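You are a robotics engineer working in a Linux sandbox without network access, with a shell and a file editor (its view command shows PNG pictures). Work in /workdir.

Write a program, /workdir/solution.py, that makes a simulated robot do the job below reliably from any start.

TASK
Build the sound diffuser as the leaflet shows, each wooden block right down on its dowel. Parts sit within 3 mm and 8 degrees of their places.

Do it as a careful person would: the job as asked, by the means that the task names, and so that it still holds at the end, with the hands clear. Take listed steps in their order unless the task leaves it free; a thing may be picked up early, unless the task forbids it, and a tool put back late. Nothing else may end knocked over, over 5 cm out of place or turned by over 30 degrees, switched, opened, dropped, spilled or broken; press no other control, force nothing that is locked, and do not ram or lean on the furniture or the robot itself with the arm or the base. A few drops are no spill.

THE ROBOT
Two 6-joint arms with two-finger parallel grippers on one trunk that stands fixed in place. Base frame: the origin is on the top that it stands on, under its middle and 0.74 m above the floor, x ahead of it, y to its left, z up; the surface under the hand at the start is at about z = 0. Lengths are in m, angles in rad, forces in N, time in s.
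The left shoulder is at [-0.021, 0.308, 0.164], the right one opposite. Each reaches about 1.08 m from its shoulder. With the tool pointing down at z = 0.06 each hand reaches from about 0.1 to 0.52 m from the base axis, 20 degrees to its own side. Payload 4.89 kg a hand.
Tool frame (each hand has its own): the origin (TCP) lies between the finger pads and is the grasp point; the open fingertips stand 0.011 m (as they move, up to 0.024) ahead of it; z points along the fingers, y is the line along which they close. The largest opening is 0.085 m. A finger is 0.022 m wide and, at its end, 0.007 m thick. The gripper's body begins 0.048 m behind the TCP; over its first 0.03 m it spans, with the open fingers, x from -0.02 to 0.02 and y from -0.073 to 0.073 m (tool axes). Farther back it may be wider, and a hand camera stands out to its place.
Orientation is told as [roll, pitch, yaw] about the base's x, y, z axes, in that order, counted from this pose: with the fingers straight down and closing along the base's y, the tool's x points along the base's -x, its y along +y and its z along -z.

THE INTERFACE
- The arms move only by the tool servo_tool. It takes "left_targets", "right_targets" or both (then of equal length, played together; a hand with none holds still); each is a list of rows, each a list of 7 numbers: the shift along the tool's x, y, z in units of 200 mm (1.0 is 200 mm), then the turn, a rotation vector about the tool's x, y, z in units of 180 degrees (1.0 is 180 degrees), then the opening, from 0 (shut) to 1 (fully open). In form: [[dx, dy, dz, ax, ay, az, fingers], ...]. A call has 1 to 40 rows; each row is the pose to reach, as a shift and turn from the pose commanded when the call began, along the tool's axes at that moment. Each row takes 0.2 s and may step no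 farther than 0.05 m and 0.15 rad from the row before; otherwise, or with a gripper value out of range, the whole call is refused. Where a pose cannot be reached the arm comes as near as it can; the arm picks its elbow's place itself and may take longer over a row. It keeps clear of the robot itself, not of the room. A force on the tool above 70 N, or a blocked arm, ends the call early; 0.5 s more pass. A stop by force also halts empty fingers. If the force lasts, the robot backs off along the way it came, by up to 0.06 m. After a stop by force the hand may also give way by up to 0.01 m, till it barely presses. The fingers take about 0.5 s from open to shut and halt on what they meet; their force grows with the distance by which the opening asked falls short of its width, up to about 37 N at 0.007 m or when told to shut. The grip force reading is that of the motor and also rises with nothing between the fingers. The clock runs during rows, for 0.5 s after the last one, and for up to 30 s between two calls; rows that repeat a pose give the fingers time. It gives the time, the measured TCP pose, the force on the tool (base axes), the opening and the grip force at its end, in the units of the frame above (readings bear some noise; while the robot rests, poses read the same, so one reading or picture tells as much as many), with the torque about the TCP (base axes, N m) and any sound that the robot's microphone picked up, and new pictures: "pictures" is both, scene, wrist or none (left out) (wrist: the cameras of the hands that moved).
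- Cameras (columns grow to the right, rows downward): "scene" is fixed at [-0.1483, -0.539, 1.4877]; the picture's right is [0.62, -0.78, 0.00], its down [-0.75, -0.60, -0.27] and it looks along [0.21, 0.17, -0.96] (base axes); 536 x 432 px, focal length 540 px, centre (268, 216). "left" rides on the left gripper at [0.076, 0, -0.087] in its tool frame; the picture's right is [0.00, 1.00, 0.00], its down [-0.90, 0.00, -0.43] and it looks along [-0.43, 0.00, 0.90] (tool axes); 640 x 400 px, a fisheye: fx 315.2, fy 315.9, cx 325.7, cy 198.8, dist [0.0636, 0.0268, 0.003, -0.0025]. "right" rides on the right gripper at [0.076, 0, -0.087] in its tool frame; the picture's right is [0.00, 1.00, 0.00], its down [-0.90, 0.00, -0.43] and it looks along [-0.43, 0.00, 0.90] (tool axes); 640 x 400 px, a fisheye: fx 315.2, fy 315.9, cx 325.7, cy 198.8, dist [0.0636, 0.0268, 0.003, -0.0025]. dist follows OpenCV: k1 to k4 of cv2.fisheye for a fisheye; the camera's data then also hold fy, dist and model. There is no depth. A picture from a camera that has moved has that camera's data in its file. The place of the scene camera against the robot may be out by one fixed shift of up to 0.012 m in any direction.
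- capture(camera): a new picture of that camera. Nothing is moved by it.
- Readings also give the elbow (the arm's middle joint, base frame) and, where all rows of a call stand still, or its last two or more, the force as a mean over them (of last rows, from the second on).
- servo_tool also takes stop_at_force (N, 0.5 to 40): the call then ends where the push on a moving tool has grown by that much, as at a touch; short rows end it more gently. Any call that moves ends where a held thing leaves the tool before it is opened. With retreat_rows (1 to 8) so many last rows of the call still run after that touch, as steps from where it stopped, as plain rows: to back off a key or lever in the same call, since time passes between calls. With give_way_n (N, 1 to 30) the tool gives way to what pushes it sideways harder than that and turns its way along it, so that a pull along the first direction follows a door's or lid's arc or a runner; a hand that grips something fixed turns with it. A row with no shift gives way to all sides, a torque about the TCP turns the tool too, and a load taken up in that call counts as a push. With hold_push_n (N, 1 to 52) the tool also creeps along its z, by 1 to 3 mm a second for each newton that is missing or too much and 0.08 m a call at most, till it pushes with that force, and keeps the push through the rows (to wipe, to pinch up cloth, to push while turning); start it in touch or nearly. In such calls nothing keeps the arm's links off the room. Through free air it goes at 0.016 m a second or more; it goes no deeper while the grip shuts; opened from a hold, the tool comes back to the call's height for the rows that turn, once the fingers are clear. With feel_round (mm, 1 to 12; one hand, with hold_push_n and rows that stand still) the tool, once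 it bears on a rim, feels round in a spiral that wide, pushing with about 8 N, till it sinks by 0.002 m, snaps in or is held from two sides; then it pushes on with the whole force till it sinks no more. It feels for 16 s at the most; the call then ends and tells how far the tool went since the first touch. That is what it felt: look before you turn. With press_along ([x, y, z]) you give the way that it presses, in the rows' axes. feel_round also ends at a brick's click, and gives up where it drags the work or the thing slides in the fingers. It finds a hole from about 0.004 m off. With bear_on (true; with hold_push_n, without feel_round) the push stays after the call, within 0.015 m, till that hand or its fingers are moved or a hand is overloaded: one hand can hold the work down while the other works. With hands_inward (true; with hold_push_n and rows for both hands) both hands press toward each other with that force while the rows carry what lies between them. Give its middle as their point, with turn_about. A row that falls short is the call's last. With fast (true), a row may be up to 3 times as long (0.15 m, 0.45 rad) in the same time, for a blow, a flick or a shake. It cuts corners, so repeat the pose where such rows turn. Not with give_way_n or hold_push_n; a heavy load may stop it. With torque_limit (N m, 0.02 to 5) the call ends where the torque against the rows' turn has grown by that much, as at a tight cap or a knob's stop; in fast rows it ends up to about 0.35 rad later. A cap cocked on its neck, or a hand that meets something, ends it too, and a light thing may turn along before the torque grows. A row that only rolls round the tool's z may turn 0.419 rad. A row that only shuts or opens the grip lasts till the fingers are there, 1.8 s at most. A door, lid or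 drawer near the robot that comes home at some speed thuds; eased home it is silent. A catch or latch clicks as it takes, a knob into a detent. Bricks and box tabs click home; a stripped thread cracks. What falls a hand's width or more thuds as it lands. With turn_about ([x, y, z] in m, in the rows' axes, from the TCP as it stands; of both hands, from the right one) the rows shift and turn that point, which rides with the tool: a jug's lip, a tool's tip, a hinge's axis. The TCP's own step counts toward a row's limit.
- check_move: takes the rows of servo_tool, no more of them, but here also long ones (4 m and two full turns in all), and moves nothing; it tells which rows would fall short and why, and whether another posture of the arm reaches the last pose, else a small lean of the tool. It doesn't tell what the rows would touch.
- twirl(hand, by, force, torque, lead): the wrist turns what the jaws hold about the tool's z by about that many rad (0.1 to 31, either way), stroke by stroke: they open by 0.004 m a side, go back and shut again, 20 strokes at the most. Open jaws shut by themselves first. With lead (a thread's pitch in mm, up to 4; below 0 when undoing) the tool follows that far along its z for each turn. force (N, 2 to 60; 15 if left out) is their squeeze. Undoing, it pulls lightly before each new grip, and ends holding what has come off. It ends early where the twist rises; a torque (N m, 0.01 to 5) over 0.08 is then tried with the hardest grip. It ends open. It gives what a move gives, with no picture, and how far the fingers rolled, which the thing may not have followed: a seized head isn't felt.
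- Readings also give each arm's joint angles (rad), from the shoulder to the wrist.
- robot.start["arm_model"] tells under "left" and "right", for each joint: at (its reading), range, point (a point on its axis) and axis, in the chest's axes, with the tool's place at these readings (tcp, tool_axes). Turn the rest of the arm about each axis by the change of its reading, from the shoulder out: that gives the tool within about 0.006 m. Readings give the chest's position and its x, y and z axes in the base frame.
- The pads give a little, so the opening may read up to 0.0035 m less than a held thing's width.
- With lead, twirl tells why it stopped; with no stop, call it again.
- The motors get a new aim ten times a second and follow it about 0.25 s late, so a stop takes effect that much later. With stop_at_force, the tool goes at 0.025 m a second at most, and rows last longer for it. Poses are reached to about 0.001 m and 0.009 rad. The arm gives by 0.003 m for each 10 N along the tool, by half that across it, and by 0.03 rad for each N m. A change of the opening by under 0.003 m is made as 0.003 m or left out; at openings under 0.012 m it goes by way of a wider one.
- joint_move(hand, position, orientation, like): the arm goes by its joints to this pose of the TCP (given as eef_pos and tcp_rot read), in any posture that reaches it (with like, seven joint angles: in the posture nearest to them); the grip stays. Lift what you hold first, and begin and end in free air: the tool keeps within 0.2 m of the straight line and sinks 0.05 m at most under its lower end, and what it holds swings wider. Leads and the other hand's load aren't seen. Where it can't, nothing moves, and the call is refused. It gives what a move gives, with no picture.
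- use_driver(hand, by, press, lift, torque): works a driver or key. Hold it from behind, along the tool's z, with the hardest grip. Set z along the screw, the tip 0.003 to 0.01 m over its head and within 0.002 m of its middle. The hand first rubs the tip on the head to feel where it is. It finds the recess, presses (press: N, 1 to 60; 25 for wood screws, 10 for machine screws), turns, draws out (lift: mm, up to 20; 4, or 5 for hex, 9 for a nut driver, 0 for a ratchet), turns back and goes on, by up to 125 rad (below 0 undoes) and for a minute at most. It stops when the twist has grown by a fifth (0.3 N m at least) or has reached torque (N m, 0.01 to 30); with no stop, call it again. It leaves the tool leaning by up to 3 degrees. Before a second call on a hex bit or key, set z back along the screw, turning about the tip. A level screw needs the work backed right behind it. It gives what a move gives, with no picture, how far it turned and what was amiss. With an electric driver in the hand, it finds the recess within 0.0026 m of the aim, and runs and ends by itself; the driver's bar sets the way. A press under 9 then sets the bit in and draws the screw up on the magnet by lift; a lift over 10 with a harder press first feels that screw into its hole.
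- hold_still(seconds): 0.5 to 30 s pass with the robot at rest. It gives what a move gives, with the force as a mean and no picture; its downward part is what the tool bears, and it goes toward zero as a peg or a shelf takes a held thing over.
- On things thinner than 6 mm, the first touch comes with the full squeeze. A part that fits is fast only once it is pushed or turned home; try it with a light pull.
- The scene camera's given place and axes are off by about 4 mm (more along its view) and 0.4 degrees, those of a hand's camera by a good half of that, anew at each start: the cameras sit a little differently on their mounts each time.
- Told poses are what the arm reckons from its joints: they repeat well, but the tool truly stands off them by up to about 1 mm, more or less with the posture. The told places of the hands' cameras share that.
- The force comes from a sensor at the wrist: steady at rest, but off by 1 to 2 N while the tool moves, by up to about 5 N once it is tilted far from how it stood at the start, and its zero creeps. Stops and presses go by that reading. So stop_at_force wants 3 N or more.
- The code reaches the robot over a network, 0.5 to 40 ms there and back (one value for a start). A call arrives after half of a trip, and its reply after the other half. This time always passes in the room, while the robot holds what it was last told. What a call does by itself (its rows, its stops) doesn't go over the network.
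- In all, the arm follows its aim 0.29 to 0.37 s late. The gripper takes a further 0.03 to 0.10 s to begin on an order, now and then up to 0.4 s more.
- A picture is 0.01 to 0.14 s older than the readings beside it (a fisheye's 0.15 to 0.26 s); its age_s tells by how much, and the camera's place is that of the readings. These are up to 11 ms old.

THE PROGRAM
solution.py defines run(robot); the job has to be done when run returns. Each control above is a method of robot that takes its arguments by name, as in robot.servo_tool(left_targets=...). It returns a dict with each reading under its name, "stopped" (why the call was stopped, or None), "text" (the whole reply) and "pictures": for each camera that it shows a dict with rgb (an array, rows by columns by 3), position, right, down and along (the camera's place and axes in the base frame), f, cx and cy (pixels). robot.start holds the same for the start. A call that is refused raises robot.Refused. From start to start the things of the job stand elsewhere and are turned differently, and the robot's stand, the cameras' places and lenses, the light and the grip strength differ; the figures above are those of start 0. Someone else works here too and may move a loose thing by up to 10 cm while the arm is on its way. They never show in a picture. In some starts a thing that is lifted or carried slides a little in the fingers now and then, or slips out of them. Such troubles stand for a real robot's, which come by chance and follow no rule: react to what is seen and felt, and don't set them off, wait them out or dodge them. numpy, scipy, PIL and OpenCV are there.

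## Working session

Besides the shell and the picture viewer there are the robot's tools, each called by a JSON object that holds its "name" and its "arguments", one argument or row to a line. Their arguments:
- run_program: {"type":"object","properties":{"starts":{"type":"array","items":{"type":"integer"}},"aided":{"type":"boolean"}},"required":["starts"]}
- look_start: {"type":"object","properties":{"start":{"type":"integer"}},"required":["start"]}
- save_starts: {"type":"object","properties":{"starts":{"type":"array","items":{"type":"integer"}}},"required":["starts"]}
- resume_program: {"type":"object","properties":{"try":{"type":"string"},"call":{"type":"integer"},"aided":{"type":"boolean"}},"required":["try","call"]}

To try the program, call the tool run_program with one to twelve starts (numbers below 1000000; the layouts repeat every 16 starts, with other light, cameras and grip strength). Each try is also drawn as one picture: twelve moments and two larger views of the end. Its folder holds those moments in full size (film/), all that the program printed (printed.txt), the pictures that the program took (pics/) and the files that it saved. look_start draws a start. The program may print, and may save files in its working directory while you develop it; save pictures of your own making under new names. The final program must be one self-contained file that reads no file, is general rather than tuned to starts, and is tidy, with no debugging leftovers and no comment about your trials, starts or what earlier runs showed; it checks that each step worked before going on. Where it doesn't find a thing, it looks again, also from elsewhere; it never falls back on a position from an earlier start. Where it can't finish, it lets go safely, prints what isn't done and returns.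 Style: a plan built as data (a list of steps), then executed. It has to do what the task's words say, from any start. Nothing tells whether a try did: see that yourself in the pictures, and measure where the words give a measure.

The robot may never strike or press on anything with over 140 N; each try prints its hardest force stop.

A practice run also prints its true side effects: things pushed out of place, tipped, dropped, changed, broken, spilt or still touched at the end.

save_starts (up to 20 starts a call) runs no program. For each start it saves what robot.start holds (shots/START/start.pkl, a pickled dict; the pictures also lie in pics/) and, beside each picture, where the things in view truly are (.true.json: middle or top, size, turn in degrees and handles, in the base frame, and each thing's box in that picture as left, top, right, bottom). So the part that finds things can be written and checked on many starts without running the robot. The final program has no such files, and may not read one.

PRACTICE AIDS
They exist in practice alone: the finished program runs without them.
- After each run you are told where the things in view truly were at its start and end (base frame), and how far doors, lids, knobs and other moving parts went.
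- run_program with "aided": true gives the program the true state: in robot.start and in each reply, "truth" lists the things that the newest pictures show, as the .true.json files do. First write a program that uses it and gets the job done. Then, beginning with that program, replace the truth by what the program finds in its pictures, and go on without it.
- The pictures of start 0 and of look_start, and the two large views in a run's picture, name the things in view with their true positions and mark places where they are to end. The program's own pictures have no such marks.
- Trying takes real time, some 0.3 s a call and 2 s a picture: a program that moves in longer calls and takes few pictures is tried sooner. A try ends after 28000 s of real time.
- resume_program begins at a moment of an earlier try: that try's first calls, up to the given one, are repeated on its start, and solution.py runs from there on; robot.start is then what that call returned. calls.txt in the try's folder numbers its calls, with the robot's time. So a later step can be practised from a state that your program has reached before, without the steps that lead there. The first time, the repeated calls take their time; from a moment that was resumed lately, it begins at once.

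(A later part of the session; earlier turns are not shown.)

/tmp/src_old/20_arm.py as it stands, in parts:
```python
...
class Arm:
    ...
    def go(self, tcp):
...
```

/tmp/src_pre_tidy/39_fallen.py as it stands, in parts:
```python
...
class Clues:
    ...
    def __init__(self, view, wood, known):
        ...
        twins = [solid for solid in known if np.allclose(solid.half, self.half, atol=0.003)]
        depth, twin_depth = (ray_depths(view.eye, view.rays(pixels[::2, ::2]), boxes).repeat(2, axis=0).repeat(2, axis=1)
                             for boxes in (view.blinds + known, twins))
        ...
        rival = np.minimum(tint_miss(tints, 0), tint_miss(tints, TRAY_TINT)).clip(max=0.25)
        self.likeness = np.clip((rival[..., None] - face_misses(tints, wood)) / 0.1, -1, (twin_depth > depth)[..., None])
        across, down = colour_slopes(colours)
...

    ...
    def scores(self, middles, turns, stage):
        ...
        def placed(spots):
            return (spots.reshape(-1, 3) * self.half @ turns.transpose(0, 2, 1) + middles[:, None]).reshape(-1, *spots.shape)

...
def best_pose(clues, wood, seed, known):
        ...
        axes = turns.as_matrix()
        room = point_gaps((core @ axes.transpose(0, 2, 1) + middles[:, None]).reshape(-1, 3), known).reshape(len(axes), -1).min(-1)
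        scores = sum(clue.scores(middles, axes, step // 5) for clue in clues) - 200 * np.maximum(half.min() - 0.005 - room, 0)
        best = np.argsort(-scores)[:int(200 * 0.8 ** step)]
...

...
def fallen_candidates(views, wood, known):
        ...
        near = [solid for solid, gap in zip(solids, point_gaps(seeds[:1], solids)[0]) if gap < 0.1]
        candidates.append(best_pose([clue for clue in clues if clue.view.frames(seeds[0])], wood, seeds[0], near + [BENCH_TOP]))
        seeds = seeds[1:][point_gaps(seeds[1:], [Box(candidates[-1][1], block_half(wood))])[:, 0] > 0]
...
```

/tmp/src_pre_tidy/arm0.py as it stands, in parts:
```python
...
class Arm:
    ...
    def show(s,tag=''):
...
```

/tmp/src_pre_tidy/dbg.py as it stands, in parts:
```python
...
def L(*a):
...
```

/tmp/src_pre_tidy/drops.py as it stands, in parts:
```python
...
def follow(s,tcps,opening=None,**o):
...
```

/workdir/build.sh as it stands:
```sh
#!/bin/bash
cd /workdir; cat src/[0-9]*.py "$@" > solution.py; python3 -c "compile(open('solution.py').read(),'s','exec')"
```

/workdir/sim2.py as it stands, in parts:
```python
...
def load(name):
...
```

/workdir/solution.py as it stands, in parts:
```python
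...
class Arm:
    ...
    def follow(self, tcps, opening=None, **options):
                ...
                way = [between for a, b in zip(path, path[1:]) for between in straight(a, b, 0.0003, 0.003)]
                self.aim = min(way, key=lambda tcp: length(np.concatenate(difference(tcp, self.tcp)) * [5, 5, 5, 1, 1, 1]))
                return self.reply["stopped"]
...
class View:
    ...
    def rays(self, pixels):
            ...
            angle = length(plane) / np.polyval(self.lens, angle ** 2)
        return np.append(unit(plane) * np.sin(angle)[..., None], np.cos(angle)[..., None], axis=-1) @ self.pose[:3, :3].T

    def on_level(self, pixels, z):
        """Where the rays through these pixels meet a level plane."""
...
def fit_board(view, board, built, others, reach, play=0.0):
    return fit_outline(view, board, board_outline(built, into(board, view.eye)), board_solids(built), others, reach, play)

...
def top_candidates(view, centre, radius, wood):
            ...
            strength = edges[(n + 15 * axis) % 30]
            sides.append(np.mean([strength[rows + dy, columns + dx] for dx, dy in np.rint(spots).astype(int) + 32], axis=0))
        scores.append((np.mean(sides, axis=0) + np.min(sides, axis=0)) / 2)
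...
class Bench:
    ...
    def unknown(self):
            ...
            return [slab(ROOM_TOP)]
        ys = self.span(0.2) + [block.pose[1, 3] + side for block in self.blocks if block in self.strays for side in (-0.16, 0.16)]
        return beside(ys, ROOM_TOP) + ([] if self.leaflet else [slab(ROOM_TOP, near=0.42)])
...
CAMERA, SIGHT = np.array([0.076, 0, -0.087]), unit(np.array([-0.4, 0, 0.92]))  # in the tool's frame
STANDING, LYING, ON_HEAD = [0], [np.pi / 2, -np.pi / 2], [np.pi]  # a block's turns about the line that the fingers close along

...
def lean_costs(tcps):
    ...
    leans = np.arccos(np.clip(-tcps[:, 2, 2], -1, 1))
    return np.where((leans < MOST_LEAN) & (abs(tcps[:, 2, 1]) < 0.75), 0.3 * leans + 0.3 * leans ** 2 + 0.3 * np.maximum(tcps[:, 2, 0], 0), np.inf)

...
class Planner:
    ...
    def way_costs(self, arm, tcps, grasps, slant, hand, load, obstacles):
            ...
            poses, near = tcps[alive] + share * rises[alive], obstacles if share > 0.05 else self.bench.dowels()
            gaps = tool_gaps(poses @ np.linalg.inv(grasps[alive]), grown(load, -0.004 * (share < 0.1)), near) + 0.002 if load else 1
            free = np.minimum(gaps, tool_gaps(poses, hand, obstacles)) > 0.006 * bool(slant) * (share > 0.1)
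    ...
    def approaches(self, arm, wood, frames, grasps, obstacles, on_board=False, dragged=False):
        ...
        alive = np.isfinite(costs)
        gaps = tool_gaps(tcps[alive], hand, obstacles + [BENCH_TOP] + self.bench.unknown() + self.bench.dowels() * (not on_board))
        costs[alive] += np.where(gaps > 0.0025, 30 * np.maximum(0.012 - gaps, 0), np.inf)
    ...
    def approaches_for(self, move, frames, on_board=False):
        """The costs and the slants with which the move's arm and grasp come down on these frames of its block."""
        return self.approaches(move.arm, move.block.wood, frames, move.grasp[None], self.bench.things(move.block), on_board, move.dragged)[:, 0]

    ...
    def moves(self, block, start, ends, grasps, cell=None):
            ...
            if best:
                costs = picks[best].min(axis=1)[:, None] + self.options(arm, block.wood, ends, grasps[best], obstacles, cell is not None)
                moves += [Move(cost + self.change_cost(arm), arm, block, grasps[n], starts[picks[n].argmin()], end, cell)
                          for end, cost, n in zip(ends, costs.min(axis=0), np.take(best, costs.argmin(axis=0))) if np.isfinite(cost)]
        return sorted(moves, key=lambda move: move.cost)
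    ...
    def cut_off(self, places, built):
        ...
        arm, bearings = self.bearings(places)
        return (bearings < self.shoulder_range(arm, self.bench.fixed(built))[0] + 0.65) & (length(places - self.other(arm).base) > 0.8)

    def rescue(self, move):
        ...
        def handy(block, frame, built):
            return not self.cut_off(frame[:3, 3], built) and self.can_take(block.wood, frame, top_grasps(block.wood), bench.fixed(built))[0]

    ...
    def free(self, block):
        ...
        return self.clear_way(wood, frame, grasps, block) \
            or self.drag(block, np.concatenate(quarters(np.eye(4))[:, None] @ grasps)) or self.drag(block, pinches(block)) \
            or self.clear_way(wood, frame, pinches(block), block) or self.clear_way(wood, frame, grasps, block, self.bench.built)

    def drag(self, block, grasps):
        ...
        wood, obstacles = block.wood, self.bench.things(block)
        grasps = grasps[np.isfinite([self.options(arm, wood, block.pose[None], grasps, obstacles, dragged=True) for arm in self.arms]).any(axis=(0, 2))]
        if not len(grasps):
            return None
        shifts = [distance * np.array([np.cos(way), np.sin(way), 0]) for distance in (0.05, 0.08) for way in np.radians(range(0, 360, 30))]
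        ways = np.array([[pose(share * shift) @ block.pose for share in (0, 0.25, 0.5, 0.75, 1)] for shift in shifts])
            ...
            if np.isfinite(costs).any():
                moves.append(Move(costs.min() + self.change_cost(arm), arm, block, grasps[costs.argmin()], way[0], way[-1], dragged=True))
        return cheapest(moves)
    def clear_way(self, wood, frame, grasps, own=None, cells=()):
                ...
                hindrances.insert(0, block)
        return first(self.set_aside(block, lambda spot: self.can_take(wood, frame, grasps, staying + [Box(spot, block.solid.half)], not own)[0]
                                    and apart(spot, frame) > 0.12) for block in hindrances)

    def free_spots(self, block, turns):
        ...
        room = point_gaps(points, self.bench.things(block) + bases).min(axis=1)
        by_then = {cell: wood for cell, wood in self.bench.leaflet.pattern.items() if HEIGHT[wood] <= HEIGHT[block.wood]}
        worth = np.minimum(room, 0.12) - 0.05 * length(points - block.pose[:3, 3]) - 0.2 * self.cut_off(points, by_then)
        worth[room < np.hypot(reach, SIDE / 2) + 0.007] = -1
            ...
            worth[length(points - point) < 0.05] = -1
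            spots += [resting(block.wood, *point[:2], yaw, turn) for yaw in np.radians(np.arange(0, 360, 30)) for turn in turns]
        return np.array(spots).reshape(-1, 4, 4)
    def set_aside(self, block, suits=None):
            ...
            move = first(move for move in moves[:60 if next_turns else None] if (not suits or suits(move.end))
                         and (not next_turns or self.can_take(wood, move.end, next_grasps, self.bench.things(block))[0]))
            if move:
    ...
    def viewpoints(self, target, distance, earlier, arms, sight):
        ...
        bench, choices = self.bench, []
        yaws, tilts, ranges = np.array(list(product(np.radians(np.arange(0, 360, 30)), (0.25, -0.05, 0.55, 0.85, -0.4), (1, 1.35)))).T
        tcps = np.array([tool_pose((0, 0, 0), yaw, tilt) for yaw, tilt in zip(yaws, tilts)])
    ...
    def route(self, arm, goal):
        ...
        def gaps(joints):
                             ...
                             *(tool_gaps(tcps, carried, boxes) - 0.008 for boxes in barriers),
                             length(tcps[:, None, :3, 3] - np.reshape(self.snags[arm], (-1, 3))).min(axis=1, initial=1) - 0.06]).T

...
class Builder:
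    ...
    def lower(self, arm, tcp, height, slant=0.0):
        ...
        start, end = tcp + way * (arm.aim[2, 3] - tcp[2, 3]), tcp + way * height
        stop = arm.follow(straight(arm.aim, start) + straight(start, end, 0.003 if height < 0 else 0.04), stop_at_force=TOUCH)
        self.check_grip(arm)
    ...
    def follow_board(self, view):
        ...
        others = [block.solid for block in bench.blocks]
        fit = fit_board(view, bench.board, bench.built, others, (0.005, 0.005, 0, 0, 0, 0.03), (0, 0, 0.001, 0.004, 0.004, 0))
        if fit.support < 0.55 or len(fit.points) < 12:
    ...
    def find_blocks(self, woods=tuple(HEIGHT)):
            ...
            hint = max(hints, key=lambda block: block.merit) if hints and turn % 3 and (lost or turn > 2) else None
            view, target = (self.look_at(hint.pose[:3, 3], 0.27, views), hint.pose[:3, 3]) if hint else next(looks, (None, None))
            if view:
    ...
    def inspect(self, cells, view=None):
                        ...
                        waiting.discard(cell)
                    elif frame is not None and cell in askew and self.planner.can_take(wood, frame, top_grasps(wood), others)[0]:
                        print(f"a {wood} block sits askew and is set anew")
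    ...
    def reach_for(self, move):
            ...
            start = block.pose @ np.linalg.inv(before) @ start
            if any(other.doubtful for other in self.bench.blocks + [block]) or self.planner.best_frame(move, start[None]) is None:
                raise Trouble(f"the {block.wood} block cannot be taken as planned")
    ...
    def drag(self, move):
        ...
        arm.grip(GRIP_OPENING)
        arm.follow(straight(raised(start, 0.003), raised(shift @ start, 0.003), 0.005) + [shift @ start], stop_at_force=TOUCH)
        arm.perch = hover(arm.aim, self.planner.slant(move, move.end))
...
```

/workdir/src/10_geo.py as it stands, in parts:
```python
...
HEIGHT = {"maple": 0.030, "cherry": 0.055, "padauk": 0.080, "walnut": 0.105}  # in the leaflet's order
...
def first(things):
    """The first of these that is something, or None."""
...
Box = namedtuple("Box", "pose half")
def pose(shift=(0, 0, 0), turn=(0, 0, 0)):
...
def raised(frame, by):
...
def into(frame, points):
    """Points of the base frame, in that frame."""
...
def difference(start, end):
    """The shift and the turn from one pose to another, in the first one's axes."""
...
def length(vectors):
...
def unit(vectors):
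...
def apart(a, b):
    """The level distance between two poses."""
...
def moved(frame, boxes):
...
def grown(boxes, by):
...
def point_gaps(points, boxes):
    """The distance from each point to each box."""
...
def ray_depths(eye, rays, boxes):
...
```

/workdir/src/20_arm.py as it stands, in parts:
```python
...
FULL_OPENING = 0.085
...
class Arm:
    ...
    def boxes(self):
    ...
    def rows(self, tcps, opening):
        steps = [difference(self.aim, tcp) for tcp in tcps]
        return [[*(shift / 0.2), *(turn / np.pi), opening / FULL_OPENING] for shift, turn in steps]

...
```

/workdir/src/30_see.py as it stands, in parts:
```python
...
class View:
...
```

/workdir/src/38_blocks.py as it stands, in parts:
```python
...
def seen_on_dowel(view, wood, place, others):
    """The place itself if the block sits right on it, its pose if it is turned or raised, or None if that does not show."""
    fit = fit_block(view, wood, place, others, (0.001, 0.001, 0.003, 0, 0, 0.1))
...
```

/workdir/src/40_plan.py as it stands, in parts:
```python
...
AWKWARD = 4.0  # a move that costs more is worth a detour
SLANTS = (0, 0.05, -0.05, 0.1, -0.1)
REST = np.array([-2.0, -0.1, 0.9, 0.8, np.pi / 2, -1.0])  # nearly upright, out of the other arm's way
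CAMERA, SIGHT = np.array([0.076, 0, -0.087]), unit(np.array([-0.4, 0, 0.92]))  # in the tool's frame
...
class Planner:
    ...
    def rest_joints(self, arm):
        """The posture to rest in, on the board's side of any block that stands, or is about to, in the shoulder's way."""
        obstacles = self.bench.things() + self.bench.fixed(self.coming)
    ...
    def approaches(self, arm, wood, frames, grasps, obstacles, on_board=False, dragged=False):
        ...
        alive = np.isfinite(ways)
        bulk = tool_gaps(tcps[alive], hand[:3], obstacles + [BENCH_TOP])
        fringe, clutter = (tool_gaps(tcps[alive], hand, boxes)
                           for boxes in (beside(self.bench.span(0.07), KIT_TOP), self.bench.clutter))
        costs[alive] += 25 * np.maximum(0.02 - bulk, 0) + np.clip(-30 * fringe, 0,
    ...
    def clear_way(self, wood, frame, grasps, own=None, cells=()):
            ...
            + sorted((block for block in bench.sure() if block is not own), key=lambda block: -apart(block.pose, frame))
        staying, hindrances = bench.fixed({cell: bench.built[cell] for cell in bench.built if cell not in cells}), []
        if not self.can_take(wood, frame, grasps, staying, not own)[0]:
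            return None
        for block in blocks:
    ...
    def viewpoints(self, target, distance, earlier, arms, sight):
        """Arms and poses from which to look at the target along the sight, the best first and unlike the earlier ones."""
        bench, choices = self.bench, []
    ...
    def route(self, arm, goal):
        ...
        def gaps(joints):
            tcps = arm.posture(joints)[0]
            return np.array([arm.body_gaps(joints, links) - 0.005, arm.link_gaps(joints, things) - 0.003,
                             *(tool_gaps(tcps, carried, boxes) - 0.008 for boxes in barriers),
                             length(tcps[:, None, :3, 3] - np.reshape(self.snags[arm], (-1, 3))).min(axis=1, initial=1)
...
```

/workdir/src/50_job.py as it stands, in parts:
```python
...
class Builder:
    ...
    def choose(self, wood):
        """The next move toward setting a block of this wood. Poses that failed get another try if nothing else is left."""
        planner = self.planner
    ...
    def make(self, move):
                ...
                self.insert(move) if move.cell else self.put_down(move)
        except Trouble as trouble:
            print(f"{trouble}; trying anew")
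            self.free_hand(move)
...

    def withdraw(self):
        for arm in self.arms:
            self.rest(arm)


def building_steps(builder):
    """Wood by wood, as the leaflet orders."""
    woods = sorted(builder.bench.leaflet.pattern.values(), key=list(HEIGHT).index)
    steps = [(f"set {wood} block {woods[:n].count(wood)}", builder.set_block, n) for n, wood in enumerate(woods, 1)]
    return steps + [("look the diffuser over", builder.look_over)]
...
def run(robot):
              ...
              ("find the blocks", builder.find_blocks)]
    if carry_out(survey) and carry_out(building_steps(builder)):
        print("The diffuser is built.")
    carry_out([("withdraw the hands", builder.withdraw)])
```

```bash
cd /workdir; cat > tidy1.py <<'E'
import re,glob
FILES=sorted(glob.glob('src/[0-9]*.py'))
def rs(old,new):
    """replace, ignoring whitespace/backslash differences"""
    pat=r'[\s\\]+'.join(map(re.escape,old.split()))
    hits=[(f,m) for f in FILES for m in re.finditer(pat,open(f).read())]
    assert len(hits)==1,(old,len(hits))
    f,m=hits[0]; s=open(f).read(); open(f,'w').write(s[:m.start()]+new.strip()+s[m.end():])
rs('''self.aim = min(way, key=lambda tcp: length(np.concatenate(difference(tcp, self.tcp)) * [5, 5, 5, 1, 1, 1]))''',
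'''weights = [5, 5, 5, 1, 1, 1]
                self.aim = min(way, key=lambda tcp: length(np.concatenate(difference(tcp, self.tcp)) * weights))''')
rs('''return np.append(unit(plane) * np.sin(angle)[..., None], np.cos(angle)[..., None], axis=-1) @ self.pose[:3, :3].T
 def on_level(self, pixels, z): """Where the rays through these pixels meet a level plane.""" rays = self.rays(pixels)
 return self.eye + rays * (z - self.eye[2]) / np.minimum(rays[..., 2:], -0.05)''',
'''local = np.append(unit(plane) * np.sin(angle)[..., None], np.cos(angle)[..., None], axis=-1)
        return local @ self.pose[:3, :3].T''')
rs('''return fit_outline(view, board, board_outline(built, into(board, view.eye)), board_solids(built), others, reach, play)''',
'''edges = board_outline(built, into(board, view.eye))
    return fit_outline(view, board, edges, board_solids(built), others, reach, play)''')
rs('''sides.append(np.mean([strength[rows + dy, columns + dx] for dx, dy in np.rint(spots).astype(int) + 32], axis=0))''',
'''offsets = np.rint(spots).astype(int) + 32
            sides.append(np.mean([strength[rows + dy, columns + dx] for dx, dy in offsets], axis=0))''')
rs('''candidates.append(best_pose([clue for clue in clues if clue.view.frames(seeds[0])], wood, seeds[0], near + [BENCH_TOP]))''',
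'''showing = [clue for clue in clues if clue.view.frames(seeds[0])]
        candidates.append(best_pose(showing, wood, seeds[0], near + [BENCH_TOP]))''')
rs('''room = point_gaps((core @ axes.transpose(0, 2, 1) + middles[:, None]).reshape(-1, 3), known).reshape(len(axes), -1).min(-1)
 scores = sum(clue.scores(middles, axes, step // 5) for clue in clues) - 200 * np.maximum(half.min() - 0.005 - room, 0)''',
'''cores = core @ axes.transpose(0, 2, 1) + middles[:, None]
        room = point_gaps(cores.reshape(-1, 3), known).reshape(len(axes), -1).min(-1)
        overlap = np.maximum(half.min() - 0.005 - room, 0)
        scores = sum(clue.scores(middles, axes, step // 5) for clue in clues) - 200 * overlap''')
rs('''return (spots.reshape(-1, 3) * self.half @ turns.transpose(0, 2, 1) + middles[:, None]).reshape(-1, *spots.shape)''',
'''turned = spots.reshape(-1, 3) * self.half @ turns.transpose(0, 2, 1)
            return (turned + middles[:, None]).reshape(-1, *spots.shape)''')
rs('''self.likeness = np.clip((rival[..., None] - face_misses(tints, wood)) / 0.1, -1, (twin_depth > depth)[..., None])''',
'''lead = rival[..., None] - face_misses(tints, wood)
        self.likeness = np.clip(lead / 0.1, -1, (twin_depth > depth)[..., None])''')
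rs('''depth, twin_depth = (ray_depths(view.eye, view.rays(pixels[::2, ::2]), boxes).repeat(2, axis=0).repeat(2, axis=1)''',
'''rays = view.rays(pixels[::2, ::2])
        depth, twin_depth = (ray_depths(view.eye, rays, boxes).repeat(2, axis=0).repeat(2, axis=1)''')
rs('''tcps = arm.posture(joints)[0] return np.array([arm.body_gaps(joints, links) - 0.005,''',
'''tcps = arm.posture(joints)[0]
            to_snags = length(tcps[:, None, :3, 3] - np.reshape(self.snags[arm], (-1, 3)))
            return np.array([arm.body_gaps(joints, links) - 0.005,''')
rs('''length(tcps[:, None, :3, 3] - np.reshape(self.snags[arm], (-1, 3))).min(axis=1, initial=1) - 0.06]).T''',
'''to_snags.min(axis=1, initial=1) - 0.06]).T''')
rs('''for arm in arms: free = tool_gaps(tcps, arm.boxes(), bench.things() + bench.unknown() + bench.clutter + [bench.ceiling()]) > 0.02''',
'''barriers = bench.things() + bench.unknown() + bench.clutter + [bench.ceiling()]
        for arm in arms:
            free = tool_gaps(tcps, arm.boxes(), barriers) > 0.02''')
rs('''yaws, tilts, ranges = np.array(list(product(np.radians(np.arange(0, 360, 30)), (0.25, -0.05, 0.55, 0.85, -0.4), (1, 1.35)))).T''',
'''yaws, tilts, ranges = np.array(list(product(HEADINGS, (0.25, -0.05, 0.55, 0.85, -0.4), (1, 1.35)))).T''')
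rs('''SLANTS = (0, 0.05, -0.05, 0.1, -0.1)''','''SLANTS = (0, 0.05, -0.05, 0.1, -0.1)
HEADINGS = np.radians(np.arange(0, 360, 30))''')
rs('''spots += [resting(block.wood, *point[:2], yaw, turn) for yaw in np.radians(np.arange(0, 360, 30)) for turn in turns]''',
'''spots += [resting(block.wood, *point[:2], yaw, turn) for yaw in HEADINGS for turn in turns]''')
rs('''shifts = [distance * np.array([np.cos(way), np.sin(way), 0]) for distance in (0.05, 0.08) for way in np.radians(range(0, 360, 30))]''',
'''shifts = [distance * np.array([np.cos(way), np.sin(way), 0]) for distance in (0.05, 0.08) for way in HEADINGS]''')
rs('''wood, grasps = block.wood, grasps_for(block) stages = [(STANDING, None)] if block.standing else [(STANDING, None), (LYING, STANDING), (LYING, LYING), (ON_HEAD, LYING)]
 choices = [] for turns, next_turns in stages:''',
'''wood, grasps, obstacles = block.wood, grasps_for(block), self.bench.things(block)
        stages = [(STANDING, None), (LYING, STANDING), (LYING, LYING), (ON_HEAD, LYING)]
        choices = []
        for turns, next_turns in stages[:1 if block.standing else None]:''')
rs('''and (not next_turns or self.can_take(wood, move.end, next_grasps, self.bench.things(block))[0]))''',
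'''and (not next_turns or self.can_take(wood, move.end, next_grasps, obstacles)[0]))''')
rs('''by_then = {cell: wood for cell, wood in self.bench.leaflet.pattern.items() if HEIGHT[wood] <= HEIGHT[block.wood]}''',
'''by_then = {cell: wood for cell, wood in self.bench.leaflet.pattern.items()
                   if HEIGHT[wood] <= HEIGHT[block.wood]}''')
rs('''if not self.can_take(wood, frame, grasps, staying, not own)[0]: return None for block in blocks:
 if self.can_take(wood, frame, grasps, staying + [block.solid], not own)[0]:''',
'''def passable(*solids):
            return self.can_take(wood, frame, grasps, [*staying, *solids], not own)[0]

        if not passable():
            return None
        for block in blocks:
            if passable(block.solid):''')
rs('''staying, hindrances = bench.fixed({cell: bench.built[cell] for cell in bench.built if cell not in cells}), [] def passable''',
'''staying, hindrances = bench.fixed({cell: bench.built[cell] for cell in bench.built if cell not in cells}), []

        def passable''')
rs('''return first(self.set_aside(block, lambda spot: self.can_take(wood, frame, grasps, staying + [Box(spot, block.solid.half)], not own)[0]
 and apart(spot, frame) > 0.12) for block in hindrances)''',
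'''return first(self.set_aside(block, lambda spot: apart(spot, frame) > 0.12
                                    and passable(Box(spot, block.solid.half))) for block in hindrances)''')
rs('''moves.append(Move(costs.min() + self.change_cost(arm), arm, block, grasps[costs.argmin()], way[0], way[-1], dragged=True))''',
'''cost = costs.min() + self.change_cost(arm)
                moves.append(Move(cost, arm, block, grasps[costs.argmin()], way[0], way[-1], dragged=True))''')
rs('''grasps = grasps[np.isfinite([self.options(arm, wood, block.pose[None], grasps, obstacles, dragged=True) for arm in self.arms]).any(axis=(0, 2))]''',
'''picks = [self.options(arm, wood, block.pose[None], grasps, obstacles, dragged=True) for arm in self.arms]
        grasps = grasps[np.isfinite(picks).any(axis=(0, 2))]''')
rs('''or self.drag(block, np.concatenate(quarters(np.eye(4))[:, None] @ grasps)) or self.drag(block, pinches(block))
 or self.clear_way(wood, frame, pinches(block), block) or self.clear_way(wood, frame, grasps, block, self.bench.built)''',
'''or self.drag(block, np.concatenate(quarters(np.eye(4))[:, None] @ grasps)) \\
            or self.drag(block, pinches(block)) \\
            or self.clear_way(wood, frame, pinches(block), block) \\
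            or self.clear_way(wood, frame, grasps, block, self.bench.built)''')
rs('''return not self.cut_off(frame[:3, 3], built) and self.can_take(block.wood, frame, top_grasps(block.wood), bench.fixed(built))[0]''',
'''return not self.cut_off(frame[:3, 3], built) \\
                and self.can_take(block.wood, frame, top_grasps(block.wood), bench.fixed(built))[0]''')
rs('''return (bearings < self.shoulder_range(arm, self.bench.fixed(built))[0] + 0.65) & (length(places - self.other(arm).base) > 0.8)''',
'''limit, _ = self.shoulder_range(arm, self.bench.fixed(built))
        return (bearings < limit + 0.65) & (length(places - self.other(arm).base) > 0.8)''')
rs('''costs = picks[best].min(axis=1)[:, None] + self.options(arm, block.wood, ends, grasps[best], obstacles, cell is not None)
 moves += [Move(cost + self.change_cost(arm), arm, block, grasps[n], starts[picks[n].argmin()], end, cell)
 for end, cost, n in zip(ends, costs.min(axis=0), np.take(best, costs.argmin(axis=0))) if np.isfinite(cost)]''',
'''costs = self.options(arm, block.wood, ends, grasps[best], obstacles, cell is not None)
                costs = picks[best].min(axis=1)[:, None] + costs + self.change_cost(arm)
                moves += [Move(cost, arm, block, grasps[n], starts[picks[n].argmin()], end, cell)
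                          for end, cost, n in zip(ends, costs.min(axis=0), np.take(best, costs.argmin(axis=0)))
                          if np.isfinite(cost)]''')
rs('''return self.approaches(move.arm, move.block.wood, frames, move.grasp[None], self.bench.things(move.block), on_board, move.dragged)[:, 0]''',
'''wood, obstacles = move.block.wood, self.bench.things(move.block)
        return self.approaches(move.arm, wood, frames, move.grasp[None], obstacles, on_board, move.dragged)[:, 0]''')
rs('''bulk = tool_gaps(tcps[alive], hand[:3], obstacles + [BENCH_TOP])
 fringe, clutter = (tool_gaps(tcps[alive], hand, boxes) for boxes in (beside(self.bench.span(0.07), KIT_TOP), self.bench.clutter))
 costs[alive] += 25 * np.maximum(0.02 - bulk, 0) + np.clip(-30 * fringe, 0, 1.5) + 200 * np.maximum(0.01 - clutter, 0)''',
'''costs[alive] += 25 * np.maximum(0.02 - tool_gaps(tcps[alive], hand[:3], obstacles + [BENCH_TOP]), 0)
        costs[alive] += np.clip(-30 * tool_gaps(tcps[alive], hand, beside(self.bench.span(0.07), KIT_TOP)), 0, 1.5)
        costs[alive] += 200 * np.maximum(0.01 - tool_gaps(tcps[alive], hand, self.bench.clutter), 0)''')
rs('''gaps = tool_gaps(tcps[alive], hand, obstacles + [BENCH_TOP] + self.bench.unknown() + self.bench.dowels() * (not on_board))''',
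'''barriers = obstacles + [BENCH_TOP] + self.bench.unknown() + self.bench.dowels() * (not on_board)
        gaps = tool_gaps(tcps[alive], hand, barriers)''')
rs('''gaps = tool_gaps(poses @ np.linalg.inv(grasps[alive]), grown(load, -0.004 * (share < 0.1)), near) + 0.002 if load else 1''',
'''frames = poses @ np.linalg.inv(grasps[alive])
            gaps = tool_gaps(frames, grown(load, -0.004 * (share < 0.1)), near) + 0.002 if load else 1''')
rs('''return np.where((leans < MOST_LEAN) & (abs(tcps[:, 2, 1]) < 0.75), 0.3 * leans + 0.3 * leans ** 2 + 0.3 * np.maximum(tcps[:, 2, 0], 0), np.inf)''',
'''costs = 0.3 * (leans + leans ** 2 + np.maximum(tcps[:, 2, 0], 0))
    return np.where((leans < MOST_LEAN) & (abs(tcps[:, 2, 1]) < 0.75), costs, np.inf)''')
rs('''STANDING, LYING, ON_HEAD = [0], [np.pi / 2, -np.pi / 2], [np.pi] # a block's turns about the line that the fingers close along''',
'''# A block's turns about the line that the fingers close along.
STANDING, LYING, ON_HEAD = [0], [np.pi / 2, -np.pi / 2], [np.pi]''')
rs('''ys = self.span(0.2) + [block.pose[1, 3] + side for block in self.blocks if block in self.strays for side in (-0.16, 0.16)]''',
'''strays = [block for block in self.blocks if block in self.strays]
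        ys = self.span(0.2) + [block.pose[1, 3] + side for block in strays for side in (-0.16, 0.16)]''')
rs('''return (moved(self.board, board_solids(self.built if built is None else built)) if self.board is not None else []) + (self.leaflet.solids if self.leaflet else [])''',
'''board = [] if self.board is None else moved(self.board, board_solids(self.built if built is None else built))
        return board + (self.leaflet.solids if self.leaflet else [])''')
rs('''if self.planner.best_frame(move, move.end[None]) is None or self.lower(arm, move.end @ np.linalg.inv(arm.load.pose), height, slant) and self.clearance(arm) > 0.012:''',
'''tcp = move.end @ np.linalg.inv(arm.load.pose)
            if self.planner.best_frame(move, move.end[None]) is None \\
                    or self.lower(arm, tcp, height, slant) and self.clearance(arm) > 0.012:''')
rs('''arm.follow(straight(raised(start, 0.003), raised(shift @ start, 0.003), 0.005) + [shift @ start], stop_at_force=TOUCH)''',
'''way = straight(raised(start, 0.003), raised(shift @ start, 0.003), 0.005) + [shift @ start]
        arm.follow(way, stop_at_force=TOUCH)''')
rs('''if any(other.doubtful for other in self.bench.blocks + [block]) or self.planner.best_frame(move, start[None]) is None:''',
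'''changed = any(other.doubtful for other in self.bench.blocks + [block])
            if changed or self.planner.best_frame(move, start[None]) is None:''')
rs('''elif frame is not None and cell in askew and self.planner.can_take(wood, frame, top_grasps(wood), others)[0]:''',
'''elif frame is not None and cell in askew \\
                            and self.planner.can_take(wood, frame, top_grasps(wood), others)[0]:''')
rs('''view, target = (self.look_at(hint.pose[:3, 3], 0.27, views), hint.pose[:3, 3]) if hint else next(looks, (None, None))''',
'''if hint:
                view, target = self.look_at(hint.pose[:3, 3], 0.27, views), hint.pose[:3, 3]
            else:
                view, target = next(looks, (None, None))''')
rs('''fit = fit_board(view, bench.board, bench.built, others, (0.005, 0.005, 0, 0, 0, 0.03), (0, 0, 0.001, 0.004, 0.004, 0))''',
'''reach, play = (0.005, 0.005, 0, 0, 0, 0.03), (0, 0, 0.001, 0.004, 0.004, 0)
        fit = fit_board(view, bench.board, bench.built, others, reach, play)''')
rs('''stop = arm.follow(straight(arm.aim, start) + straight(start, end, 0.003 if height < 0 else 0.04), stop_at_force=TOUCH)''',
'''step = 0.003 if height < 0 else 0.04
        stop = arm.follow(straight(arm.aim, start) + straight(start, end, step), stop_at_force=TOUCH)''')
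rs('''"""The place itself if the block sits right on it, its pose if it is turned or raised, or None if that does not show."""''',
'''"""The place if the block sits right on it, the block's pose if it is turned or raised, or None if unclear."""''')
rs('''"""The posture to rest in, on the board's side of any block that stands, or is about to, in the shoulder's way."""''',
'''"""The posture to rest in, on the board's side of any block that is, or will be, in the shoulder's way."""''')
rs('''"""Arms and poses from which to look at the target along the sight, the best first and unlike the earlier ones."""''',
'''"""Arms and poses to look at the target from, along the sight: the best first, unlike the earlier ones."""''')
rs('''"""The next move toward setting a block of this wood. Poses that failed get another try if nothing else is left."""''',
'''"""The next move toward setting a block of this wood. Failed poses get another try if nothing else is left."""''')
rs('''grown = [] for tree''','''reached = []
        for tree''')
rs('''grown.append(way) if len(grown) == 2: yield grown[0] + grown[1][-2::-1]''','''reached.append(way)
        if len(reached) == 2:
            yield reached[0] + reached[1][-2::-1]''')
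rs('''rows, count = self.rows(tcps[:40], self.opening), 40 count = next((n for n, row in enumerate(rows) if length(row[3:6]) > 0.8), count)''',
'''rows = self.rows(tcps[:40], self.opening)
            count = next((n for n, row in enumerate(rows) if length(row[3:6]) > 0.8), len(rows))''')
E
python3 tidy1.py && ./build.sh && python3 unused.py; grep -nE '^.{121,}$' src/[0-9]*.py; tail -c 200 src/39_fallen.py | cat -A | tail -3; cat src/dbg.py src/drops.py
```

```text
once: ['run', 'numpy']
attrs never read set()
120 0
125 0
130 0
135 0
140 0
            for point, top in zip(points[0, 1::count, 1::count].reshape(-1, 3), tops[1::count, 1::count].ravel())$
            if top > 0.035]$
$


# ---- debugging layer (not part of the final program)
import pickle, time, traceback, copy
np.set_printoptions(precision=4,suppress=True,linewidth=200)
LOG=open('log.txt','w');VIEWS=[];B=[None]
def L(*a):
    b=B[0];t=max(x.reply.get('clock',0) for x in b.arms) if b else 0
    print('%6.1f'%t,*a,file=LOG,flush=True)
def P(T): return '(%.4f %.4f %.4f y%.1f)'%(*T[:3,3],np.degrees(yaw_of(T)))
def D(a,b):
    s,t=difference(a,b);return '[%.1f %.1f %.1f mm %.0f %.0f %.0f mrad]'%(*(s*1e3),*(t*1e3))
def wrap(cls,name,before=None,after=None):
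    f=getattr(cls,name) if cls else globals()[name]
    def g(*a,**k):
        if before: before(*a,**k)
        try: r=f(*a,**k)
        except Trouble as e: L('  !',name,e);raise
        if after: after(r,*a,**k)
        return r
    setattr(cls,name,g) if cls else globals().__setitem__(name,g)
wrap(Builder,'__init__',after=lambda r,s,robot:B.__setitem__(0,s))
def _look(v,s,arm):
    n=len(VIEWS);VIEWS.append(1);v.n=n
    pic=dict(arm.reply['pictures'][arm.side]);pic['rgb']=cv2.imencode('.png',np.ascontiguousarray(pic['rgb']))[1]
    b=s.bench
    pickle.dump(dict(pic=pic,mount=arm.mount,blinds=[tuple(x) for x in v.blinds[:len(v.blinds)-bool(arm.load)]],tcp=arm.tcp,side=arm.side,width=arm.width,board=b.board,built=dict(b.built),leaflet=b.leaflet and tuple(b.leaflet.solids[1]),
        blocks=[dict(vars(x)) for x in b.blocks],load=arm.load and dict(vars(arm.load)),truth=arm.reply.get('truth')),open('v%03d.pkl'%n,'wb'))
    L('  view',n,arm.side,P(arm.tcp),'cpu %.0f'%time.process_time())
wrap(Builder,'look',after=_look)
def _note(r,s,reply):
    if B[0] and (reply.get('stopped') and 'changed by as much' not in reply['stopped'] or 'sound' in reply.get('text','') or 'out of reach' in reply.get('text','')): L('   stop',P(s.tcp),reply[s.side+'_contact_force'],s.width,(reply.get('stopped') or '')[:130],[l for l in reply['text'].split('\n') if 'sound' in l or 'out of reach' in l])
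wrap(Arm,'note',after=_note)
for n in 'pick drag lift_hands find_board read_leaflet withdraw travel rise put_down free_hand insert'.split(): wrap(Builder,n)
wrap(Builder,'find_board',after=lambda r,s:L('board',P(s.bench.board)))
wrap(Builder,'calibrate',after=lambda r,s,a:L('cal',a.side,D(np.eye(4),a.mount),P(s.bench.board)))
wrap(None,'calibrate',after=lambda r,v,f,g:L('   miss %.2f'%r[2],['%.2f'%x.support for x in f]))
wrap(Builder,'read_leaflet',after=lambda r,s:L('leaflet',P(s.bench.leaflet.solids[1].pose),' '.join(''.join(s.bench.leaflet.pattern[c,r][0] for c in range(5)) for r in range(4))))
def S(b): return '%s%s%s (%.3f %.3f %.3f z%.2f) m%.2f/d%.2f/p%.1f'%(b.wood[0],'' if b.standing else '~','?'*int(b.doubtful),*b.pose[:3,3],b.pose[2,2],b.merit,b.distance,b.proof)
wrap(Builder,'take_in',after=lambda r,s,v,c,rad:(rad>.2 or any(b.doubtful for b in s.bench.blocks) or sum(abs(s.bench.lacking(w)) for w in HEIGHT)>sum(bool(a.load) for a in s.arms)) and L('   lacking',[s.bench.lacking(w) for w in HEIGHT],'missing',[S(b) for b in s.bench.blocks if b.doubtful]))
wrap(None,'find_standing',after=lambda r,*a,**k:r and L('   new',[S(b) for b in r]))
wrap(None,'find_fallen',after=lambda r,v,w,k:L('   fallen',w,[S(b) for b in r],'cpu %.0f'%time.process_time()))
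wrap(Builder,'find_hole',after=lambda r,s,b:L('   hole',S(b)))
wrap(Builder,'look_round',after=lambda r,s,b:L('   CLUTTER',S(b),len(s.bench.clutter)))
wrap(Bench,'lose',before=lambda s,w,p:L('LOST',w,P(p)))
wrap(Planner,'next_move',after=lambda r,s,w,c:L('  planned',w,c,r and '%.2f'%r.cost,'cpu %.0f'%time.process_time()))
wrap(Builder,'reach_for',before=lambda s,m:L('PICK',m.arm.side,m.block.wood,S(m.block),'lean %.2f'%np.arccos(min(-(m.start@m.grasp)[2,2],1)),'->',m.cell,P(m.end),'z%.0f'%m.end[2,2],'DRAG'*m.dragged,'UNBUILD'*bool(m.block.cell),'slant',s.planner.slant(m,m.start)))
wrap(None,'fit_block',after=lambda r,v,w,f,*a:any(x.load for x in B[0].arms) and not INSP and L('    fit_block',D(f,r.pose),'%.2f'%r.support,len(r.points)))
wrap(None,'fit_board',after=lambda r,v,f,*a:L('    fit_board',D(f,r.pose),'%.2f'%r.support,len(r.points)))
wrap(Builder,'lower',after=lambda r,s,a,t,h,*o,**k:(setattr(a,'target',t),(h<=0 or r) and L('   lower',r,'h %.4f'%h,'dz %.1f'%(1e3*(a.tcp[2,3]-t[2,3])),D(t,a.tcp),a.reply[a.side+'_contact_force'])))
wrap(Arm,'feel_round',after=lambda r,a:L('   FEEL',a.load.wood,'dz %.1f'%(1e3*(a.tcp[2,3]-a.target[2,3])),D(a.target,a.tcp),a.reply['text'].split('clock')[0][:200].replace('\n',' ')))
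def _fl(s,a,v):
    v.before=a.load.pose
wrap(Builder,'follow_load',before=_fl,after=lambda r,s,a,v:length(difference(v.before,a.load.pose)[0])>.003 and L('   SLID',D(v.before,a.load.pose)))
INSP=[]
wrap(Builder,'inspect',after=lambda r,s,c,*a:L('   seat',list(c) if len(c)<3 else len(c),'waiting',r))
wrap(None,'seen_on_dowel',before=lambda *a:INSP.append(1),after=lambda r,v,w,p,o:(INSP.clear(),r is not None and r is not p and L('   ASKEW',w,P(p),D(p,r))))
wrap(Arm,'reaches',after=lambda r,s,t:r or L('   not reached',P(t),s.robot.check_move(**{s.side+'_targets':s.rows([t],s.opening)})['text'][:400]))
def _world(r,s,*a):
    b=s.bench
    if not a: pickle.dump((b.board,tuple(b.leaflet.solids[1]),b.leaflet.pattern,[(x.wood,x.pose) for x in b.sure()]),open('world.pkl','wb'))
wrap(Builder,'find_blocks',after=_world)
_run=run
def run(robot):
    try: _run(robot)
    except Exception: L(traceback.format_exc());print(traceback.format_exc()[-600:])
    L('END cpu %.0f'%time.process_time())


# ---- practice harness: lets go of blocks on purpose, to exercise the recovery (aided runs only)
RND=[None];PLAN=[None]
_pick=Builder.pick
def pick(s,m):
    if RND[0] is None: RND[0]=np.random.default_rng(int(abs(s.bench.board[0,3])*1e7)%100000)
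    r=RND[0];PLAN[0]=r.choice(['rise','travel','board' if m.cell else 'travel'],p=[.35,.35,.3]) if r.random()<.24 else None
    _pick(s,m)
Builder.pick=pick
_follow=Arm.follow
def follow(s,tcps,opening=None,**o):
    import sys
    names=[];f=sys._getframe()
    while f: names.append(f.f_code.co_name);f=f.f_back
    ph='board' if 'slide_on' in names and 'lower' in names else 'rise' if 'rise' in names else 'travel' if 'travel' in names else None
    if s.load and ph and ph==PLAN[0] and len(tcps)>1:
        PLAN[0]=None;r=RND[0];k=r.integers(1,min(len(tcps),30)) if ph!='board' else r.integers(0,2)
        part=tcps[:k+3];rows=s.rows(part,s.opening)
        n=next((n for n,row in enumerate(rows) if length(row[3:6])>.8),None)
        if n is None:
            if ph=='board': part=part[:k+1];rows=rows[:k+1]
            for row in rows[k:]: row[6]=.05/FULL_OPENING
            s.note(s.robot.servo_tool(**{s.side+'_targets':rows}));s.aim=part[-1]
            L('FORCED',ph);_follow(s,[s.aim]*2,GRIP_OPENING)
            return 'the held thing left the tool'
    return _follow(s,tcps,opening,**o)
Arm.follow=follow
```

```bash
cd /workdir; cat > tidy2.py <<'E'
from sub import *
f='src/50_job.py'
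sub(f,'''    def withdraw(self):
        for arm in self.arms:
            self.rest(arm)
''','''    def withdraw(self):
        """Bring the arms to rest. A block that is still in the fingers is first lowered till it bears, and let go."""
        for arm in self.arms:
            if arm.load and arm.holding:
                self.lower(arm, raised(arm.aim, -self.clearance(arm)), -0.005)
            if arm.load:
                self.let_go(arm, PICK_OPENING)
            self.rest(arm)
''')
sub(f,'''        except Trouble as trouble:
            print(f"Stopped: {trouble}. Not done: "''','''        except Exception as trouble:  # whatever it is, the hands have yet to let go and withdraw
            print(f"Stopped: {trouble}. Not done: "''')
sub(f,'''    if carry_out(survey) and carry_out(building_steps(builder)):
        print("The diffuser is built.")
''','''    built = carry_out(survey) and carry_out(building_steps(builder))
    print("The diffuser is built." if built else "The diffuser is not finished.")
''')
sub('src/20_arm.py','(turn / np.pi), opening / FULL_OPENING]','(turn / np.pi), min(opening / FULL_OPENING, 1)]')
s=open('src/39_fallen.py').read().rstrip('\n')+'\n\n\n'
t=open('src/40_plan.py').read().lstrip('\n')
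open('src/39_fallen.py','w').write(s);open('src/40_plan.py','w').write(t)
sub('src/dbg.py','''_run=run
''','''_co=carry_out
def carry_out(plan):
    def tb(f):
        def g(*a):
            try: f(*a)
            except Trouble: raise
            except Exception: L(traceback.format_exc());raise
        return g
    return _co([(s[0],tb(s[1]),*s[2:]) for s in plan])
_run=run
''')
E
python3 tidy2.py && ./build.sh && python3 unused.py; grep -n -B3 '^# -----' solution.py | grep -vE '^[0-9]+-$|^--' | cut -c1-90; cat par.sh; sed -n 1,200p sim2.py | head -120
```

```text
once: ['run', 'numpy']
attrs never read set()
120 0
125 0
130 0
135 0
140 0
14-from scipy.optimize import least_squares
15-from scipy.spatial.transform import Rotation
17:# ------------------------------------------------------------------ the kit
47-    return next(filter(None, things), None)
50:# ------------------------------------------------------------------ geometry
181-    return ray_depths(eye, points - eye, boxes) < 1
184:# ------------------------------------------------------------------ the arms
400-    return eased(int(40 * max(length(np.diff(tcps[:, :3, 3], axis=0)).max() / 0.047, t
403:# ------------------------------------------------------------------ pictures
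570-    return offsets[1:-1][at[1]] + np.clip(fine, -0.25, 0.25), worth[at]
573:# ------------------------------------------------------------------ the board
653-    return pose(values[:3], values[3:6]), guess @ on_table(*values[6:]), np.median(abs
656:# ------------------------------------------------------------------ the leaflet
689-    return None
692:# ------------------------------------------------------------------ the loose blocks
836-    return found
839:# ------------------------------------------------------------------ fallen blocks
962-            if top > 0.035]
965:# ------------------------------------------------------------------ what is known of 
1066-        self.blocks, self.unsettled = self.sure(), False
1069:# ------------------------------------------------------------------ planning
1526-            yield reached[0] + reached[1][-2::-1]
1529:# ------------------------------------------------------------------ the job
#!/bin/bash
# par.sh mode lo hi
export OMP_NUM_THREADS=1
python3 sim2.py $1 "range($2,$3,2)" > s2a 2>&1 & python3 sim2.py $1 "range($2+1,$3,2)" > s2b 2>&1; wait; cat s2a s2b | sort -n > out_$1
exec(open('dev.py').read())
W=pickle.load(open('worlds.pkl','rb'));STATE=[]
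BASES=[rod_box(np.array([.06,y,0]),np.array([.06,y,.1]),.075) for y in(-.42,.42)]+[rod_box(*x) for x in TRUNK]
def put(a,T):
    q=a.joints_for(T);a.aim=a.tcp=T;a.angles=q+2*np.pi*np.round((a.angles-q)/(2*np.pi))
def run_way(a,way):
    for T in way: put(a,T)
def land(P,r,w,c0,spread,turns):
    bench=P.bench
    while True:
        c=c0+r.normal(size=2)*spread;spread+=.002
        q=resting(w,*c,r.uniform(-3.14,3.14),r.choice(turns)*np.pi/2)
        if -.03<c[0]<.56 and box_gaps(q[None],block_half(w)[None],bench.things()+BASES)[0]>0 and min(a.link_gaps(a.joints()[None],[Box(q,block_half(w))])[0] for a in P.arms)>0: break
    bench.blocks.append(Block(w,q));return '(%s%s %.2f %.2f)'%(w[0],'^~ '[round(q[2,2])+1].strip(),*c)
def roll(P,r,w,c0):
    bench=P.bench
    while True:
        a=r.uniform(0,6.28);d=.095*np.exp(r.normal()*.5);yaw=r.uniform(-3.14,3.14);turn=r.choice([0,1,1,1,1,1,1,2])*np.pi/2;gap=.015*r.random()**2
        for dd in np.arange(d,0,-.002):
            c=c0+dd*np.array([np.cos(a),np.sin(a)]);q=resting(w,*c,yaw,turn)
            behind=hidden(np.array([*c0,.02]),np.array([[*c,.02]]),bench.leaflet.solids)[0]
            if -.06<c[0]<.6 and not behind and box_gaps(q[None],block_half(w)[None],bench.things()+BASES)[0]>gap and min(x.link_gaps(x.joints()[None],[Box(q,block_half(w))])[0] for x in P.arms)>0:
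                bench.blocks.append(Block(w,q));return '(%s%s %.2f %.2f)'%(w[0],'^~ '[round(q[2,2])+1].strip(),*c)
def settle_on(bench,r,w,c):
    """crude physics: sink a block from above"""
    floor=[box(bench.board,(-.1135,-.0925,0),(.1135,.0925,FLOOR))]+[box(bench.board,(s*.1075,-.0925,0),(s*.1135,.0925,.025)) for s in(-1,1)]+[box(bench.board,(-.1135,s*.0865,0),(.1135,s*.0925,.025)) for s in(-1,1)]
    obs=floor+bench.things()[1:]+bench.dowels()+[BENCH_TOP]+BASES;h=np.tile(block_half(w),(60,1))
    q=pose((*c,.2),Rotation.random(random_state=r.integers(1<<30)).as_rotvec())
    for k in range(160):
        s=.006*(.3+.7*r.random())*(1 if k<110 else .25)
        Q=np.tile(q,(60,1,1));Q[:,:3,3]+=r.normal(size=(60,3))*s*[.4,.4,.6]*r.random((60,1))-[0,0,s*.3];Q[:,:3,:3]=Rotation.from_rotvec(r.normal(size=(60,3))*s*15*r.random((60,1))).as_matrix()@q[:3,:3]
        z=np.where(box_gaps(Q,h,obs)>-.0005,Q[:,2,3]+.3*length(Q[:,:2,3]-q[:2,3]),9)
        if z.min()<q[2,3]: q=Q[z.argmin()]
    q=settled(q,w);bench.blocks.append(Block(w,q));return '(%s@ %.2f %.2f %.3f z%.2f)'%(w[0],*q[:3,3],q[2,2])
def setup(seed,r):
    board,leaf,pattern,blocks=W[seed%16]
    board=board@pose((*r.normal(size=2)*.001,0),(0,0,r.normal()*.005))
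    bench=Bench();bench.board=board;bench.leaflet=mkleaf(leaf,pattern);bench.blocks=[Block(w,p@pose((*r.normal(size=2)*.001,0),(0,0,r.normal()*.02))) for w,p in blocks]
    bench.extent=[p[:2,3] for w,p in blocks]
    return planner_for(bench)
def save(P,name):
    b=P.bench;pickle.dump((b.board,tuple(b.leaflet.solids[1]),b.leaflet.pattern,b.built,[(x.wood,x.pose) for x in b.blocks],b.extent,[(a.angles,a.resting) for a in P.arms],P.refused),open(name,'wb'))
def load(name):
    b=Bench();b.board,leaf,pat,b.built,bl,b.extent,arms,ref=pickle.load(open(name,'rb'));b.leaflet=mkleaf(leaf,pat);b.blocks=[Block(*x) for x in bl]
    P=planner_for(b)
    for a,(q,rs) in zip(P.arms,arms): a.angles=q;a.aim=a.tcp=a.posture(q)[0];a.resting=rs
    return P
def play(P,r,slip=0,someone=-1,until=20,board_drops=.25,snap=None):
    bench,arms=P.bench,P.arms;out=[];t=time.time()
    for count in range(len(bench.built)+1,until+1):
        if snap: save(P,snap%(count-1))
        for _ in range(30):
            if len(bench.built)>=count: break
            wood=first(w for w in HEIGHT if bench.free_cells(w));cell=P.next_cell(wood)
            lo,hi=bench.span(.03);bench.strays=[x for x in bench.blocks if not lo<x.pose[1,3]<hi];m=P.next_move(wood,cell)
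            if not m: out.append("FAIL %s %s"%(wood,cell));return False,out
            o=P.other(m.arm)
            if not o.resting:
                way=P.route(o,P.rest_joints(o))
                if not way: out.append('NOREST');return False,out
                run_way(o,way);o.resting=True
                if abs(o.angles[0]-REST[0])>.01: out.append('[%s rest %.1f]'%(o.side[0],o.angles[0]))
                continue
            a=m.arm;g=m.grasp;a.load=None;a.opening=openings(m.block.wood,g);s0=P.slant(m,m.start)
            way=P.route(a,a.joints_for(hover(m.start@g,s0)))
            if not way: out.append('NR1'+a.side[0]);P.refused.append((a.side,m.start@g));continue
            a.resting=False;run_way(a,way);someone-=1
            if m.block.cell: out.append('UNBUILD');bench.loosen(m.block)
            if someone==0 and m.block.standing: bench.blocks.remove(m.block);out.append('MOVED'+land(P,r,m.block.wood,m.block.pose[:2,3],.05,[0]));continue
            if m.dragged: put(a,hover(m.end@g,P.slant(m,m.end)));m.block.pose=m.end;out.append('DRAG%s%.0f'%(m.block.wood[0],1e2*apart(m.start,m.end)));continue
            bench.blocks.remove(m.block);a.load=Block(m.block.wood,np.linalg.inv(g))
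            way=P.route(a,a.joints_for(hover(m.end@g,0 if m.cell else P.slant(m,m.end))))
            if not way: out.append('NR2'+a.side[0]);a.load=None;bench.blocks.append(m.block);P.refused.append((a.side,m.start@g));continue
            a.load=None
            if r.random()<slip:
                if m.cell and r.random()<board_drops: run_way(a,way);out.append('SLIP'+settle_on(bench,r,m.block.wood,m.end[:2,3]+r.normal(size=2)*.03));continue
                run_way(a,way[:0 if r.random()<.5 else r.integers(len(way))]);out.append('SLIP'+land(P,r,m.block.wood,a.aim[:2,3],.055,[0,1,1,1,1,2]));continue
            run_way(a,way)
            out.append('%s%s%s%s'%(m.block.wood[0],'L' if a.side=='left' else '','/' if s0 else '','' if m.cell else '>'+'^~ '[round(m.end[2,2])+1].strip()))
            if m.cell: bench.built[cell]=wood
            else: bench.blocks.append(Block(m.block.wood,m.end))
        else: out.append('LOOP');return False,out
    for a in arms:
        if not a.resting and until==20:
            way=P.route(a,P.rest_joints(a))
            if not way: out.append('NOREST end');return False,out
            run_way(a,way);a.resting=True
    out.append('t %.0f'%(time.time()-t));return True,out
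if __name__=='__main__':
    mode=sys.argv[1]
    for s in eval(sys.argv[2]):
        r=np.random.default_rng(s if isinstance(s,int) else 0);pre=''
        if mode=='nominal': P=setup(s,r);ok,out=play(P,r,snap='snaps/%d_%%d.pkl'%s)
        if mode=='slips': P=setup(s,r);ok,out=play(P,r,.15,r.integers(25))
        if mode=='resume': P=load('fails/%s.pkl'%s);ok,out=play(P,r,until=len(P.bench.built)+1)
        if mode in('board','bench','roll'):
            k=r.integers(20);P=load('snaps/%d_%d.pkl'%(s%16,k));b=P.bench;wood=first(w for w in HEIGHT if b.free_cells(w));cell=P.next_cell(wood)
            x=r.choice([x for x in b.blocks if x.wood==wood]);b.blocks.remove(x);c=(b.board@seat(cell,wood))[:2,3]
            pre=settle_on(b,r,wood,c+r.normal(size=2)*.03) if mode=='board' else roll(P,r,wood,x.pose[:2,3]+(c-x.pose[:2,3])*r.random()*(r.random()<.4)) if mode=='roll' else land(P,r,wood,x.pose[:2,3]+(c-x.pose[:2,3])*r.random()**3,.055,[1,1,1,1,2])
            save(P,'/tmp/cur%d.pkl'%(s%2));x=b.blocks[-1];ok,out=play(P,r,until=k+1)
            if ok and x in b.blocks and not x.standing: ok=False;out.append('LEFT')
            if not ok: P=load('/tmp/cur%d.pkl'%(s%2))
        if not ok and mode!='resume': save(P,'fails/%s%d.pkl'%(mode,s))
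        print(s,'L%d'%(s%16) if isinstance(s,int) else '','ok' if ok else 'BAD',pre,' '.join(out),flush=True)
```

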